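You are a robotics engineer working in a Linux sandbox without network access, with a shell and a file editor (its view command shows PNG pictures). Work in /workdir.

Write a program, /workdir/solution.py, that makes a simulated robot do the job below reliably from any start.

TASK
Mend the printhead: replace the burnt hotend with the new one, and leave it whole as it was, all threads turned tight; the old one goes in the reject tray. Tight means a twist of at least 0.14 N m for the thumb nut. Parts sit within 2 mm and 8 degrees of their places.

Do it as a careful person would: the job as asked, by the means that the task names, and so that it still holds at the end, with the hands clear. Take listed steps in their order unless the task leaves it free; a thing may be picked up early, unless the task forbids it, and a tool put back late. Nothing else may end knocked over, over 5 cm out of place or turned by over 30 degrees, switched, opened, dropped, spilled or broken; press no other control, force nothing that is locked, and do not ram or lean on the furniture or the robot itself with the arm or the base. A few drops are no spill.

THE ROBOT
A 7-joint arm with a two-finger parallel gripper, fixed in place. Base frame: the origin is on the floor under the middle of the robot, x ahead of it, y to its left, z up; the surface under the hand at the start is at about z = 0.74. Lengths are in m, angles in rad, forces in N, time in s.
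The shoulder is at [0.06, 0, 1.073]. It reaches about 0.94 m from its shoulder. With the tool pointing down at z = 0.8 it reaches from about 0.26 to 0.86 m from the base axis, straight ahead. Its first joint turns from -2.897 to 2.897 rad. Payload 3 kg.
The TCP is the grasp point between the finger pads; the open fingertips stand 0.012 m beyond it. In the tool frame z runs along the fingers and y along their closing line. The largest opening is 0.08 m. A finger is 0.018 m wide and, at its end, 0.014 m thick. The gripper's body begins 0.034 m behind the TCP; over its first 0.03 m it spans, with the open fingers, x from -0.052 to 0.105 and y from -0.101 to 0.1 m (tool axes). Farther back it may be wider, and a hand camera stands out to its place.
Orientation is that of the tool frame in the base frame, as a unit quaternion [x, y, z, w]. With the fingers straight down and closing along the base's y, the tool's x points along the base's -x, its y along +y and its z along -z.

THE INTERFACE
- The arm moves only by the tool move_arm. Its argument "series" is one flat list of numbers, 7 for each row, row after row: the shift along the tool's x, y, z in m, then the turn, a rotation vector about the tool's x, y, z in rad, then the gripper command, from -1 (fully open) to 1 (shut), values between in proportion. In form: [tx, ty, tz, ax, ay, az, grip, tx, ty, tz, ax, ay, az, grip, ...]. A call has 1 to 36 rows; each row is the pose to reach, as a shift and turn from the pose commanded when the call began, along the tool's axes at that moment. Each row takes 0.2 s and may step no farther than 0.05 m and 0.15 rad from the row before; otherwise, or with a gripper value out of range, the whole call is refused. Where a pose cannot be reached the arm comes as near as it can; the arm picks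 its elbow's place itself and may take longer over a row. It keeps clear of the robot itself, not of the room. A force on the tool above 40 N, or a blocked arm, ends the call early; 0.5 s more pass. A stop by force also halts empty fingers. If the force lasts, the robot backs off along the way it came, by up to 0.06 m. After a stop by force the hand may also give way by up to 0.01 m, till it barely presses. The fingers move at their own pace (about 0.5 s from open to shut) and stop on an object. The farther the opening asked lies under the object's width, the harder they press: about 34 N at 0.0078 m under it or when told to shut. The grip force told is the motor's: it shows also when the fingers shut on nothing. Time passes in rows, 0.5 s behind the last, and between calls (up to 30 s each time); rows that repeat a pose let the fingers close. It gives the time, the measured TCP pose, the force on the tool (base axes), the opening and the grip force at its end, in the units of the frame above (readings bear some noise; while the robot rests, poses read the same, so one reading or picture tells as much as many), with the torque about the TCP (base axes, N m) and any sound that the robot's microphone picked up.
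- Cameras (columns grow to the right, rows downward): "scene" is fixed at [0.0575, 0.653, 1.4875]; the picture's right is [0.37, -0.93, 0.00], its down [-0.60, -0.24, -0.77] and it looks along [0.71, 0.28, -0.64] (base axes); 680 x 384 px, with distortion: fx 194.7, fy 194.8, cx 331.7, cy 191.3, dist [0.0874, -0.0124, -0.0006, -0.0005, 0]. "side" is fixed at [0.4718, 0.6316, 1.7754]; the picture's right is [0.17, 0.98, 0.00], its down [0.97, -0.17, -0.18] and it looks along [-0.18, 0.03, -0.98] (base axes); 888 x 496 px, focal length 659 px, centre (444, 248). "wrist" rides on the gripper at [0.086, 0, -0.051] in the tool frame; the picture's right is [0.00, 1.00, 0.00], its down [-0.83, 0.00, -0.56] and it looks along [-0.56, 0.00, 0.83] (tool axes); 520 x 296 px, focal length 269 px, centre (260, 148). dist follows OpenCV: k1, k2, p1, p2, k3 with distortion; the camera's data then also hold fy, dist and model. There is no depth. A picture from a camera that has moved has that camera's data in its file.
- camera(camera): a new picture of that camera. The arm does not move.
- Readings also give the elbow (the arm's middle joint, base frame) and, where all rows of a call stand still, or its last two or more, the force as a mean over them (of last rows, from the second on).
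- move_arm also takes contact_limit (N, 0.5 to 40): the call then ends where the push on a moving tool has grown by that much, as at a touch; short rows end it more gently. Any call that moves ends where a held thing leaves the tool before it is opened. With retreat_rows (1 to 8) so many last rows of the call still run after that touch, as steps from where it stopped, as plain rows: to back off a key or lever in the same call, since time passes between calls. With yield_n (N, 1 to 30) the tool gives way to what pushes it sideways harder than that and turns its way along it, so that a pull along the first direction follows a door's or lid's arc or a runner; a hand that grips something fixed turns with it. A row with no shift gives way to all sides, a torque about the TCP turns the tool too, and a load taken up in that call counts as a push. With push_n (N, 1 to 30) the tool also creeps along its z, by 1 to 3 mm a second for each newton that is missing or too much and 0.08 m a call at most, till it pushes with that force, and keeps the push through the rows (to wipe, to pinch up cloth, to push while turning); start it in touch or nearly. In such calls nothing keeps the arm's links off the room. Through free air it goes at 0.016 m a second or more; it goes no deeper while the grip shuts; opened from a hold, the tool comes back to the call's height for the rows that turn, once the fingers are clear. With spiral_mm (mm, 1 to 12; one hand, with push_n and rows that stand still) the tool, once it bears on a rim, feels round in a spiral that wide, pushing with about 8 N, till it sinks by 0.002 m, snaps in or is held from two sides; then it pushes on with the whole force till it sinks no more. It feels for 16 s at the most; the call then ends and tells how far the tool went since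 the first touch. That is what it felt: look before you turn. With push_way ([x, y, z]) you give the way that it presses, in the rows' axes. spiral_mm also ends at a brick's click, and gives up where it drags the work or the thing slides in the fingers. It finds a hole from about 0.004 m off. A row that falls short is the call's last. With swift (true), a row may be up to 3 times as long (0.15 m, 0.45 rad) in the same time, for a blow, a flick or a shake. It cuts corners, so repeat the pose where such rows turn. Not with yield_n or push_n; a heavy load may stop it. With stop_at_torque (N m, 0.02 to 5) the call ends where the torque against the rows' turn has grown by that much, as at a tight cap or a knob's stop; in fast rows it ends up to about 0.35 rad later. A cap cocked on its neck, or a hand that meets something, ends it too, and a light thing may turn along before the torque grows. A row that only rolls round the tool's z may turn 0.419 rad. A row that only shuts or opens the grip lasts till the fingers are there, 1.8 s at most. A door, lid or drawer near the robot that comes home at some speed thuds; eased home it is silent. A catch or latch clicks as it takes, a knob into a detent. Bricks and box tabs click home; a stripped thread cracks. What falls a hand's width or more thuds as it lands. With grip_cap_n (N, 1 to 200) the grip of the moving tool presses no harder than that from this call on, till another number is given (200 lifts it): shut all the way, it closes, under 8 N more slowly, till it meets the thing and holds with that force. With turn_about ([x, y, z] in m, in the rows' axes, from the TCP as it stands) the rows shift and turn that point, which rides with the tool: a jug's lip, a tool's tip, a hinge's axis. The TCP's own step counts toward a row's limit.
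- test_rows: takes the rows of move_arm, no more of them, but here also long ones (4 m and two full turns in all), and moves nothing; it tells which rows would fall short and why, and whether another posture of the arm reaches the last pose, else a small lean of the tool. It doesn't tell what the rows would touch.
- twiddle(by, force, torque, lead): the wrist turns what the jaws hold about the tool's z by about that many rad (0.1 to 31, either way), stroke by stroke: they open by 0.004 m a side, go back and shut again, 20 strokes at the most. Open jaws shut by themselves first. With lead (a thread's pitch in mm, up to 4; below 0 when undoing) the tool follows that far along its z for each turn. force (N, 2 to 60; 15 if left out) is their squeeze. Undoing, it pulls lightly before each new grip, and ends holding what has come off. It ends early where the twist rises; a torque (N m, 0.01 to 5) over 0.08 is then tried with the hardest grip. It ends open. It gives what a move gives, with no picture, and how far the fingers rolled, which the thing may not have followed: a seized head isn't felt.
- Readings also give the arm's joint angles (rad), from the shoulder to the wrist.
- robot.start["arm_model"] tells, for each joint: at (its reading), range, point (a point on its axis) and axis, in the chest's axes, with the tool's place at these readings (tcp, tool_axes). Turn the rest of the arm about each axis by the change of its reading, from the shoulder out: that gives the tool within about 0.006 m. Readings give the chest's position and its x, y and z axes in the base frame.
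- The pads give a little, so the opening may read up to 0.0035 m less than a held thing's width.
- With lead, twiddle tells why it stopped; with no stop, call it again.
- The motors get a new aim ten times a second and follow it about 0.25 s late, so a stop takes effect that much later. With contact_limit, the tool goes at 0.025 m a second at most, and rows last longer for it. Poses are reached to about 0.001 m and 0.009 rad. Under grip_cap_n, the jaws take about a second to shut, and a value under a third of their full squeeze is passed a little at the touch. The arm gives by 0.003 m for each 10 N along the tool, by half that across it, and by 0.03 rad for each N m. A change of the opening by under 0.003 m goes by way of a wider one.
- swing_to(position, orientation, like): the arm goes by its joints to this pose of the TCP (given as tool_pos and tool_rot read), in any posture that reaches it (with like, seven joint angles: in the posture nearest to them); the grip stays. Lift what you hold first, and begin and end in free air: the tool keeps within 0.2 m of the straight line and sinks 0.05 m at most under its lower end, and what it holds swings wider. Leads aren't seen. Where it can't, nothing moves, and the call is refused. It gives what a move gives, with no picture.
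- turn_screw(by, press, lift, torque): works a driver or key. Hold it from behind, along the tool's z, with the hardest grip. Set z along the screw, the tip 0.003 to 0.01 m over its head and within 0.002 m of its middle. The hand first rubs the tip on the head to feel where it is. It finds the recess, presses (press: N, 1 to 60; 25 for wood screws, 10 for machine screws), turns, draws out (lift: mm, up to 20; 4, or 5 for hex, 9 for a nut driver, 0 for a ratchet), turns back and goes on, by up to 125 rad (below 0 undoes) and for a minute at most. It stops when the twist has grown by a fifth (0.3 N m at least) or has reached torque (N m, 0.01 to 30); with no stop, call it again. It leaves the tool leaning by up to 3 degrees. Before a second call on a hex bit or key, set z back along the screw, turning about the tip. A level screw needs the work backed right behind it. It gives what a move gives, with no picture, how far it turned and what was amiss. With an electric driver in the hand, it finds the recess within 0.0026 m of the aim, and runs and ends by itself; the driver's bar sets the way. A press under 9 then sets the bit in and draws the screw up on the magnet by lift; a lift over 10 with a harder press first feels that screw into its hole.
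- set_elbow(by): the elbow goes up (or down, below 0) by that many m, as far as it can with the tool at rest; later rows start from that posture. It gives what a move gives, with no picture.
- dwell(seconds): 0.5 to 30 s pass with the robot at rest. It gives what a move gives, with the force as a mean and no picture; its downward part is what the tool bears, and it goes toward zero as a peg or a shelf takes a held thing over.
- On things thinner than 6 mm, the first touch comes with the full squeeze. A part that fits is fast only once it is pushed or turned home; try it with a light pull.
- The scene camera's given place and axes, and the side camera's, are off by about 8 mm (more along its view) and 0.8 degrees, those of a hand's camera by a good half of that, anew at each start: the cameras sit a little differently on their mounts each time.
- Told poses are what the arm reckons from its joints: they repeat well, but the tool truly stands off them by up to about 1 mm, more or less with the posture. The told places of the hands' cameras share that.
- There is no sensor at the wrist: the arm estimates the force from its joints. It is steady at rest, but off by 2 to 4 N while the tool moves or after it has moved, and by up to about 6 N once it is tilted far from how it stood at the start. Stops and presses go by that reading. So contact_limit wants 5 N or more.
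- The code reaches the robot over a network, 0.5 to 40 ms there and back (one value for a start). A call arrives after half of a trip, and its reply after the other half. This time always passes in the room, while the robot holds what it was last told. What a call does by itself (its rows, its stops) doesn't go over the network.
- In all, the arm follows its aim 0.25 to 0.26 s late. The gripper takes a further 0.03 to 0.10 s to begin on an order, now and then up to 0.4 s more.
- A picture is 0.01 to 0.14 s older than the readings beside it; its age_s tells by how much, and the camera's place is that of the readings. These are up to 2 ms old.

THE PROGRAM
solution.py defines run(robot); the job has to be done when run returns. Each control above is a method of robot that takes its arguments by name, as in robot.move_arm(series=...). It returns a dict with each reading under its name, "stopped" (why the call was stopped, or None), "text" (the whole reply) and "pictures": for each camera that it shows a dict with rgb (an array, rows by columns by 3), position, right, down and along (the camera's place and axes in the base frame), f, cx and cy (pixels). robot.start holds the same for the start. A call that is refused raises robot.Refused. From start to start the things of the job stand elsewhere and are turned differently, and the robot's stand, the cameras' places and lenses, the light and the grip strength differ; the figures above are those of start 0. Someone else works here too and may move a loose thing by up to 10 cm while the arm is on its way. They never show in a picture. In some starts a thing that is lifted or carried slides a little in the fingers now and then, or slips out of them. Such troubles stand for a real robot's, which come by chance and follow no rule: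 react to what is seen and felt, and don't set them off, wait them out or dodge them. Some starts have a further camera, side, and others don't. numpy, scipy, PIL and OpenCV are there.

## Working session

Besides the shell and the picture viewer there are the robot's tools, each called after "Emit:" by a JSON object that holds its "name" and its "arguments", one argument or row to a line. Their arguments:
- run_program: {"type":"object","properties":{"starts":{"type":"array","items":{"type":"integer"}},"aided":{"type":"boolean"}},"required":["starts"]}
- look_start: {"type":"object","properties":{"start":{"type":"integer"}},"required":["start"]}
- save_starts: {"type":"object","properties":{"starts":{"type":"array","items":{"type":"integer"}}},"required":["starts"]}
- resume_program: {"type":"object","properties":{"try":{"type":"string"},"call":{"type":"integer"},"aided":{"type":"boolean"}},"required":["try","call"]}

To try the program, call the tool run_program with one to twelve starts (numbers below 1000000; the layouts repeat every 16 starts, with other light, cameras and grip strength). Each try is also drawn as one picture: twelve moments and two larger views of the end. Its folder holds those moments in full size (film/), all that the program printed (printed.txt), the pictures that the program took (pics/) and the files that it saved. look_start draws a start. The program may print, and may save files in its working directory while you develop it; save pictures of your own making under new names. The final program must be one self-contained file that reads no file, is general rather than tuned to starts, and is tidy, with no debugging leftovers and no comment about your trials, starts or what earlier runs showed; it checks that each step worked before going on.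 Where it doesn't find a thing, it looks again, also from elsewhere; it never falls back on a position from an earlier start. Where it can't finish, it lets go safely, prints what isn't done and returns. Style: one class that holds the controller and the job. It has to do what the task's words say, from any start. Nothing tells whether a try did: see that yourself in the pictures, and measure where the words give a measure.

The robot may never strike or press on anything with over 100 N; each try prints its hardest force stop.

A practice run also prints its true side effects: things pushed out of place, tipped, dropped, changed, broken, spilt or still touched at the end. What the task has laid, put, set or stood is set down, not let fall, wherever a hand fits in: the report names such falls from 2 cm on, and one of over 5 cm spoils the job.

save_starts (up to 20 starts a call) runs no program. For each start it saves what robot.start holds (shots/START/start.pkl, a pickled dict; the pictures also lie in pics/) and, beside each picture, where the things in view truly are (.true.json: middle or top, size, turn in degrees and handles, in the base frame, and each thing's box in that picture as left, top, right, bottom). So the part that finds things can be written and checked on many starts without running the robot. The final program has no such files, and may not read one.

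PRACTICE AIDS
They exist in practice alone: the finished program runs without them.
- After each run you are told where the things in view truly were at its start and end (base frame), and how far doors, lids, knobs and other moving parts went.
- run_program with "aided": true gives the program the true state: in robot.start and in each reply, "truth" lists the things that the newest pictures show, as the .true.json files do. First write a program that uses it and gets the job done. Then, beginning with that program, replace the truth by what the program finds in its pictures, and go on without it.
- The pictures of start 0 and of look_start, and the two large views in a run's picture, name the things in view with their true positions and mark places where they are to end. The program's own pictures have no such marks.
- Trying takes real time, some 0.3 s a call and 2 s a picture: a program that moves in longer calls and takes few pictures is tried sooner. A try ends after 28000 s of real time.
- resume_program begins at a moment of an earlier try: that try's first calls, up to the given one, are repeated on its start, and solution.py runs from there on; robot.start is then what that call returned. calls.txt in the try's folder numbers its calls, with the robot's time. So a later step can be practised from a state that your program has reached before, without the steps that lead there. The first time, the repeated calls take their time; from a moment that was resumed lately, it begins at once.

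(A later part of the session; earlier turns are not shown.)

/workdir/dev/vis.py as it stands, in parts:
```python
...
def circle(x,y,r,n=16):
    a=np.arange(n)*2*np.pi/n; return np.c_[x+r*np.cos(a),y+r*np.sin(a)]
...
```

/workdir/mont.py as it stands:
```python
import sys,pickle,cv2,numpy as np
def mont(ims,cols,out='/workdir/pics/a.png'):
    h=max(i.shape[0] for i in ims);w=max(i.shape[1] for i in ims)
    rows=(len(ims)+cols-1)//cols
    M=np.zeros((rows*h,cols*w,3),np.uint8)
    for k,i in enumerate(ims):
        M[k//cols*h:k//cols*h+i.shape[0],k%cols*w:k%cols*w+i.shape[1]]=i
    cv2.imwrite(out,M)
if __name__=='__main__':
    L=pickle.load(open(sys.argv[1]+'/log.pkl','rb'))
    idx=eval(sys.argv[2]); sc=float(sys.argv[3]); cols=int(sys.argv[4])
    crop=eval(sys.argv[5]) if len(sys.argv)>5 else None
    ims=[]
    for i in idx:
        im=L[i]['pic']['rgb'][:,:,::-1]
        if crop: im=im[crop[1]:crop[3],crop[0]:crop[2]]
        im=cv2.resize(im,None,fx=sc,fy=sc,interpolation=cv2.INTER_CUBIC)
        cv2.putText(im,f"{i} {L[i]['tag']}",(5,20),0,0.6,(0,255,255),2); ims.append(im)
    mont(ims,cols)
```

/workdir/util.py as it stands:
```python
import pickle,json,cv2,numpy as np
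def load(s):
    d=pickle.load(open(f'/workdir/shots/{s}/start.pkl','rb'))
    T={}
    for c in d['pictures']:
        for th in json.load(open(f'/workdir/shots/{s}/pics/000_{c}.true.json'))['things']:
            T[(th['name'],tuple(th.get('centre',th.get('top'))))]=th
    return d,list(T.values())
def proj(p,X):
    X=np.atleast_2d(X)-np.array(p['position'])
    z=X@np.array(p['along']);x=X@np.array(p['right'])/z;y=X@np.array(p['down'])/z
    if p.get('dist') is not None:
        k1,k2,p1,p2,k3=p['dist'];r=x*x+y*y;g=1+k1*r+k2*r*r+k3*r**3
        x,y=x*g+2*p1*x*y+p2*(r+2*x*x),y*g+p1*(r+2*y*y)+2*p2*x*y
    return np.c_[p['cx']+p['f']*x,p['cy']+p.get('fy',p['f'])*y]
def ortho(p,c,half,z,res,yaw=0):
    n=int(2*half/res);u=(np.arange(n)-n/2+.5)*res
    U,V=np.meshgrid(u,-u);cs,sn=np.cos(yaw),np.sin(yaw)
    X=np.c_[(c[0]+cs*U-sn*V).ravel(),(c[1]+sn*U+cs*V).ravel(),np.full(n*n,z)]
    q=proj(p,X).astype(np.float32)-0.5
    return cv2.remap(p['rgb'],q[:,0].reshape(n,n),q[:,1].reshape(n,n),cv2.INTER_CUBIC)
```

View /workdir/pics/a.png

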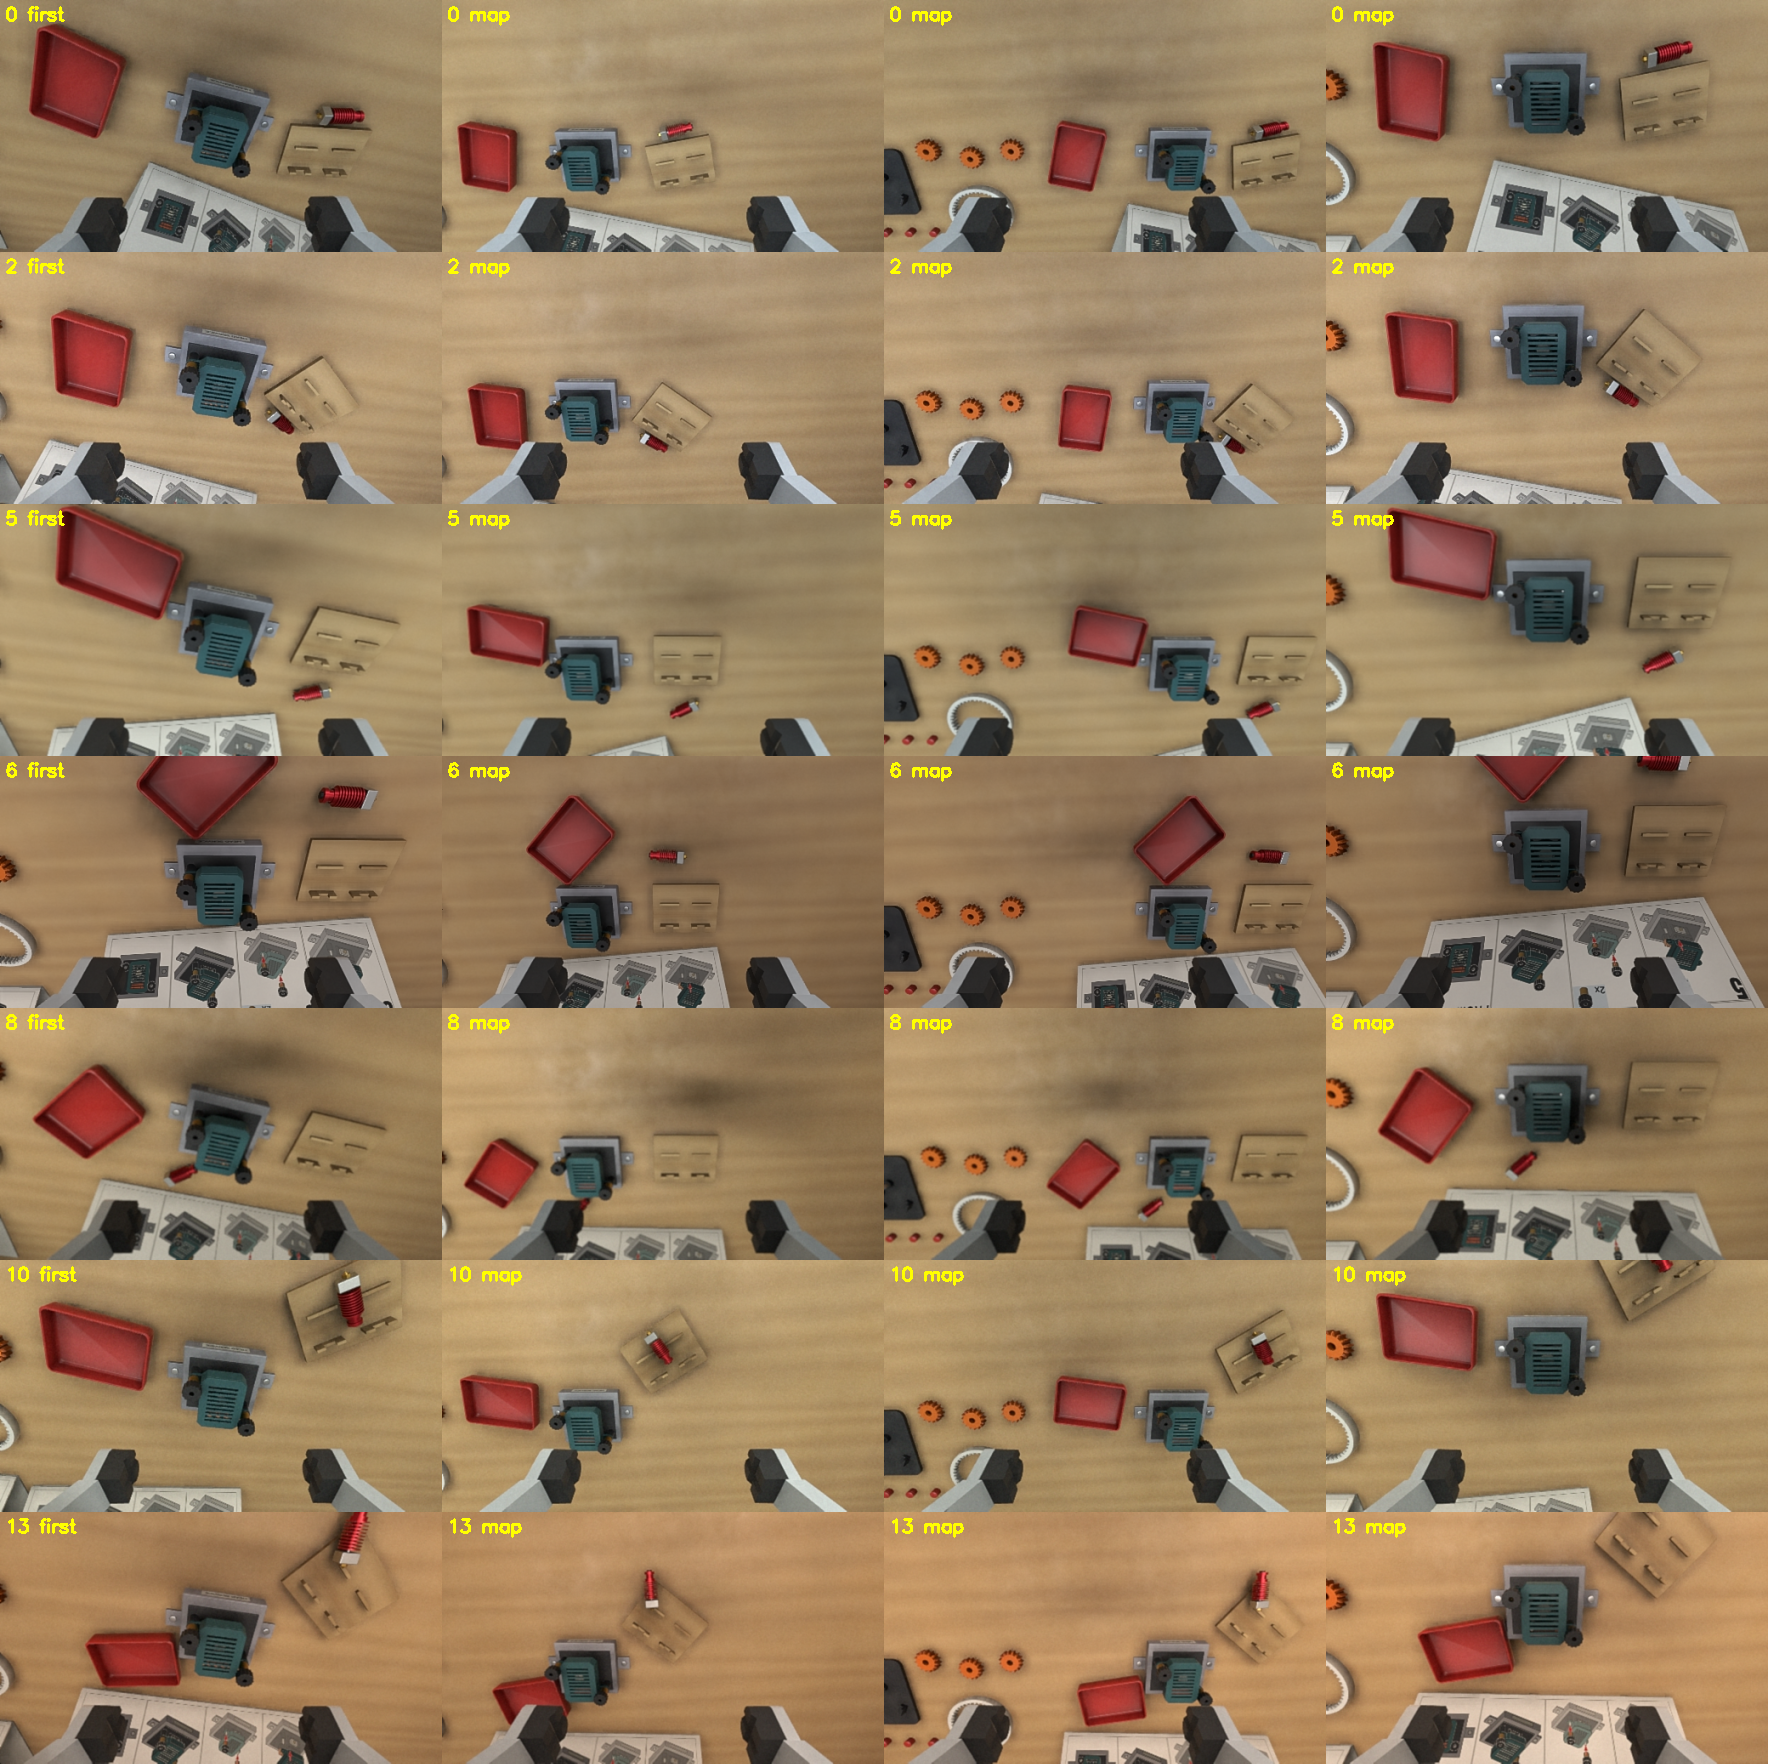

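```bash
cd /workdir; python3 - <<'E'
import pickle,cv2,numpy as np
from mont import mont
from util import proj
from scipy.spatial.transform import Rotation as Rot
ims=[]
for s in (0,2,5,6,8,10,13,4,11,12,15,3):
    L=pickle.load(open(f'runs/013_start{s}/log.pkl','rb'))
    for l in [l for l in L if l['tag']=='side'][1:]+[l for l in L if l['tag']=='side'][:1]:
        p=np.array(l['read']['tool_pos']); R=Rot.from_quat(l['read']['tool_rot']).as_matrix()
        im=cv2.resize(l['pic']['rgb'][:,:,::-1],None,fx=2,fy=2,interpolation=cv2.INTER_CUBIC)
        for z in (-0.034,-0.064):
            B=np.array([[-0.052,-0.101,z],[0.105,-0.101,z],[0.105,0.1,z],[-0.052,0.1,z]])@R.T+p
            cv2.polylines(im,[np.int32(proj(l['pic'],B)*2)],True,(0,255,0),1)
        c=np.int32(proj(l['pic'],p+R@[0.02,0,-0.05])[0]*2)
        if not(130<c[0]<1650 and 130<c[1]<870): continue
        cv2.circle(im,tuple(np.int32(proj(l['pic'],p)[0]*2)),3,(0,0,255),-1)
        im=im[max(0,c[1]-210):c[1]+210,max(0,c[0]-210):c[0]+210].copy(); cv2.putText(im,f"{s} {l['tag']}",(5,20),0,0.6,(0,255,255),2); ims.append(im)
mont(ims[:16],4)
E
```

```text
(no output)
```

View /workdir/pics/a.png

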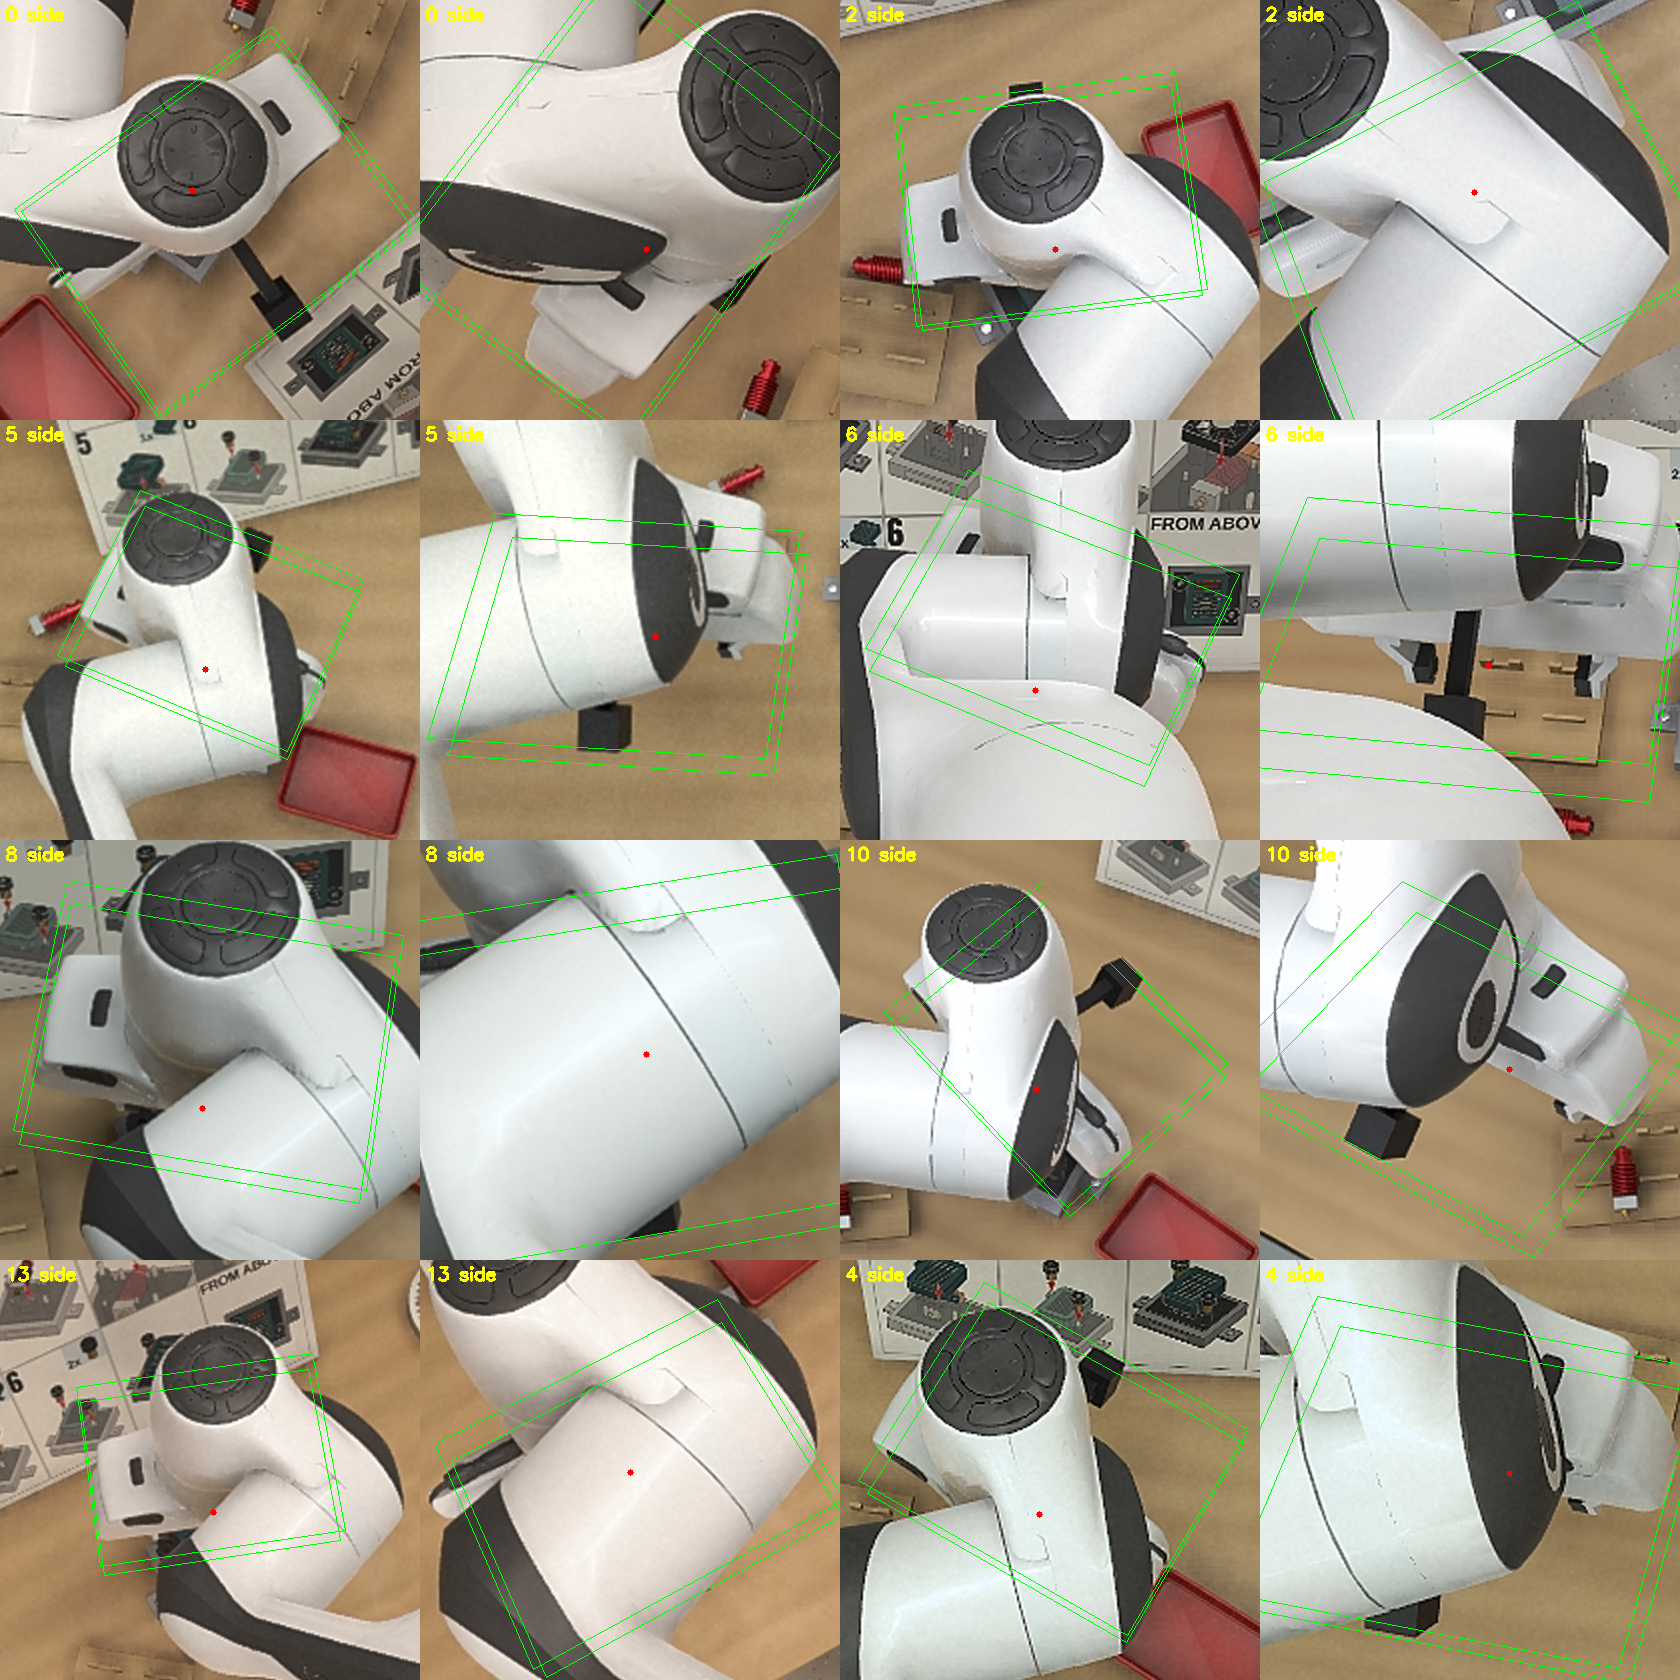

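```bash
cd /workdir; python3 - <<'E'
import pickle,cv2,numpy as np
from mont import mont
ims=[]
for s in (3,4,10,11,13,15,8,12):
    L=pickle.load(open(f'runs/013_start{s}/log.pkl','rb'))
    for l in [l for l in L if l['tag']=='hot'][:2]:
        im=cv2.resize(l['pic']['rgb'][78:218,190:330,::-1],None,fx=3,fy=3,interpolation=cv2.INTER_CUBIC); cv2.putText(im,f"{s} {l['tag']}",(5,20),0,0.6,(0,255,255),2); ims.append(im)
L=pickle.load(open(f'runs/013_start6/log.pkl','rb'))
ims.append(cv2.resize(L[-1]['pic']['rgb'][156:296,120:260,::-1],None,fx=3,fy=3,interpolation=cv2.INTER_CUBIC))
mont(ims,4)
E
```

```text
(no output)
```

View /workdir/pics/a.png

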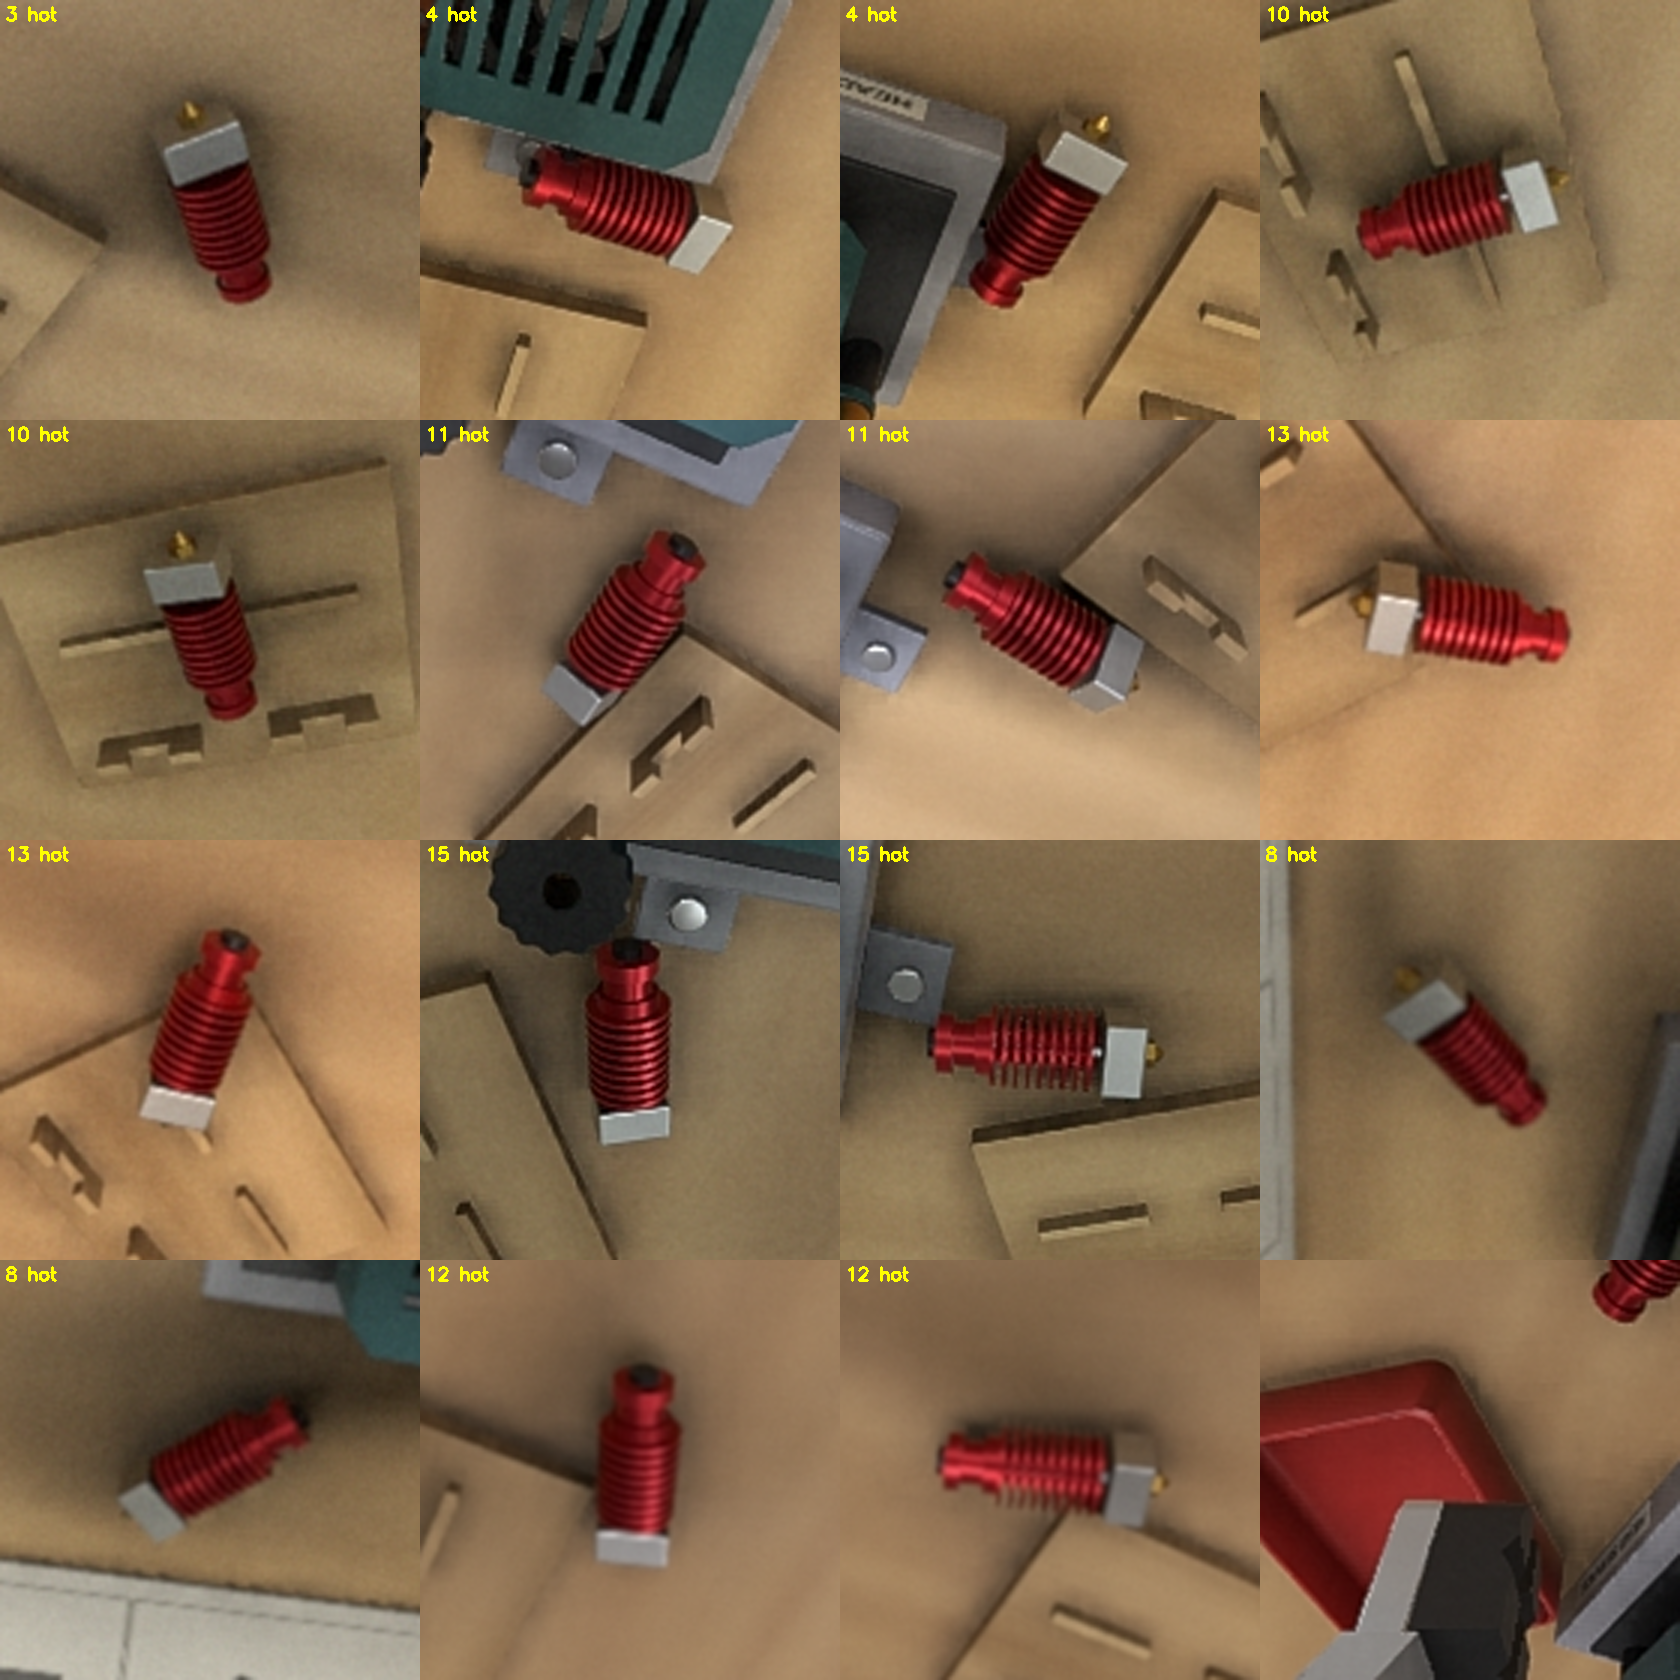

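```bash
cd /workdir; python3 - <<'E'
import pickle,cv2,numpy as np
from mont import mont
ims=[]
for r,tags in (('010',('up','over','in')),('011',('over',)),('007',('up',)),('008',('up',))):
    L=pickle.load(open(f'runs/{r}_start7/log.pkl','rb'))
    for i,l in enumerate(L):
      if l['tag'] in tags and l['tag']!='in':
        im=cv2.resize(l['pic']['rgb'][86:296,120:400,::-1],None,fx=1.55,fy=1.55,interpolation=cv2.INTER_CUBIC); cv2.putText(im,f"{r} {i} {l['tag']}",(5,20),0,0.6,(0,255,255),2); ims.append(im)
mont(ims,4,'pics/b.png')
E
```

```text
(no output)
```

View /workdir/pics/b.png

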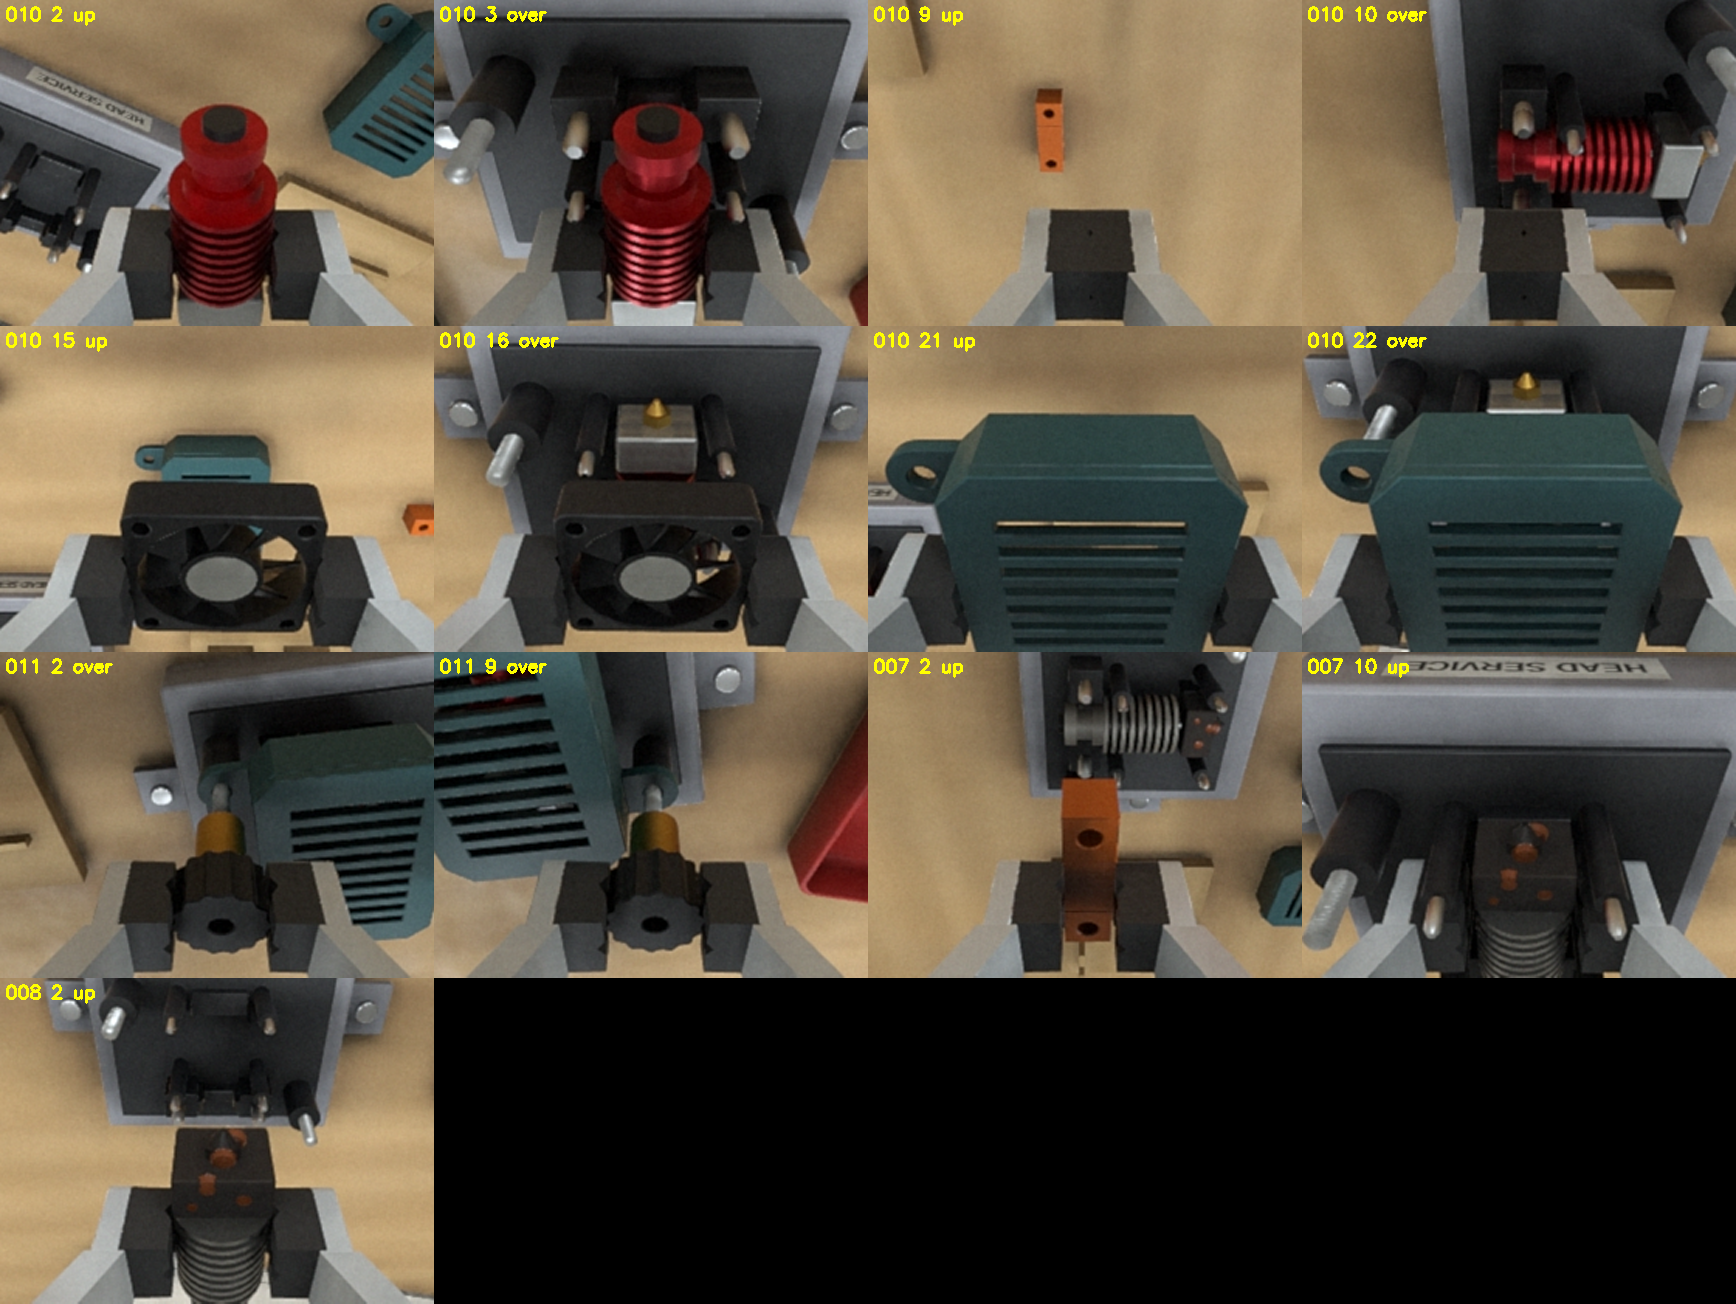

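```bash
cd /workdir; python3 - <<'E'
import pickle,cv2,numpy as np
from mont import mont
from util import proj
ims=[]
def add(r,i,X,half=50,sc=4.2,g=0.7):
    L=pickle.load(open(f'runs/{r}_start7/log.pkl','rb')); l=L[i]
    c=proj(l['pic'],X)[0]+[0,-12] if len(X)==3 else np.array(X)
    x,y=int(np.clip(c[0]-half,0,520-2*half)),int(np.clip(c[1]-half,0,296-2*half))
    im=(255*(l['pic']['rgb'][y:y+2*half,x:x+2*half,::-1]/255.)**g).astype(np.uint8)
    im=cv2.resize(im,(420,420),interpolation=cv2.INTER_CUBIC); cv2.putText(im,f"{r} {i} {l['tag']}",(5,20),0,0.6,(0,255,255),2); ims.append(im)
for i in (4,5,7,8,12,13): add('006',i,(0.754,0.01,0.785),60)
add('007',2,(262,225),65); add('007',3,(0.601,0.219,0.746),65)
add('010',15,(262,235),75,g=0.5); add('011',2,(262,235),60,g=0.5); add('011',0,(0.541,0.029,0.754),50,g=0.5); add('010',21,(200,190),90)
mont(ims,4)
E
```

```text
(no output)
```

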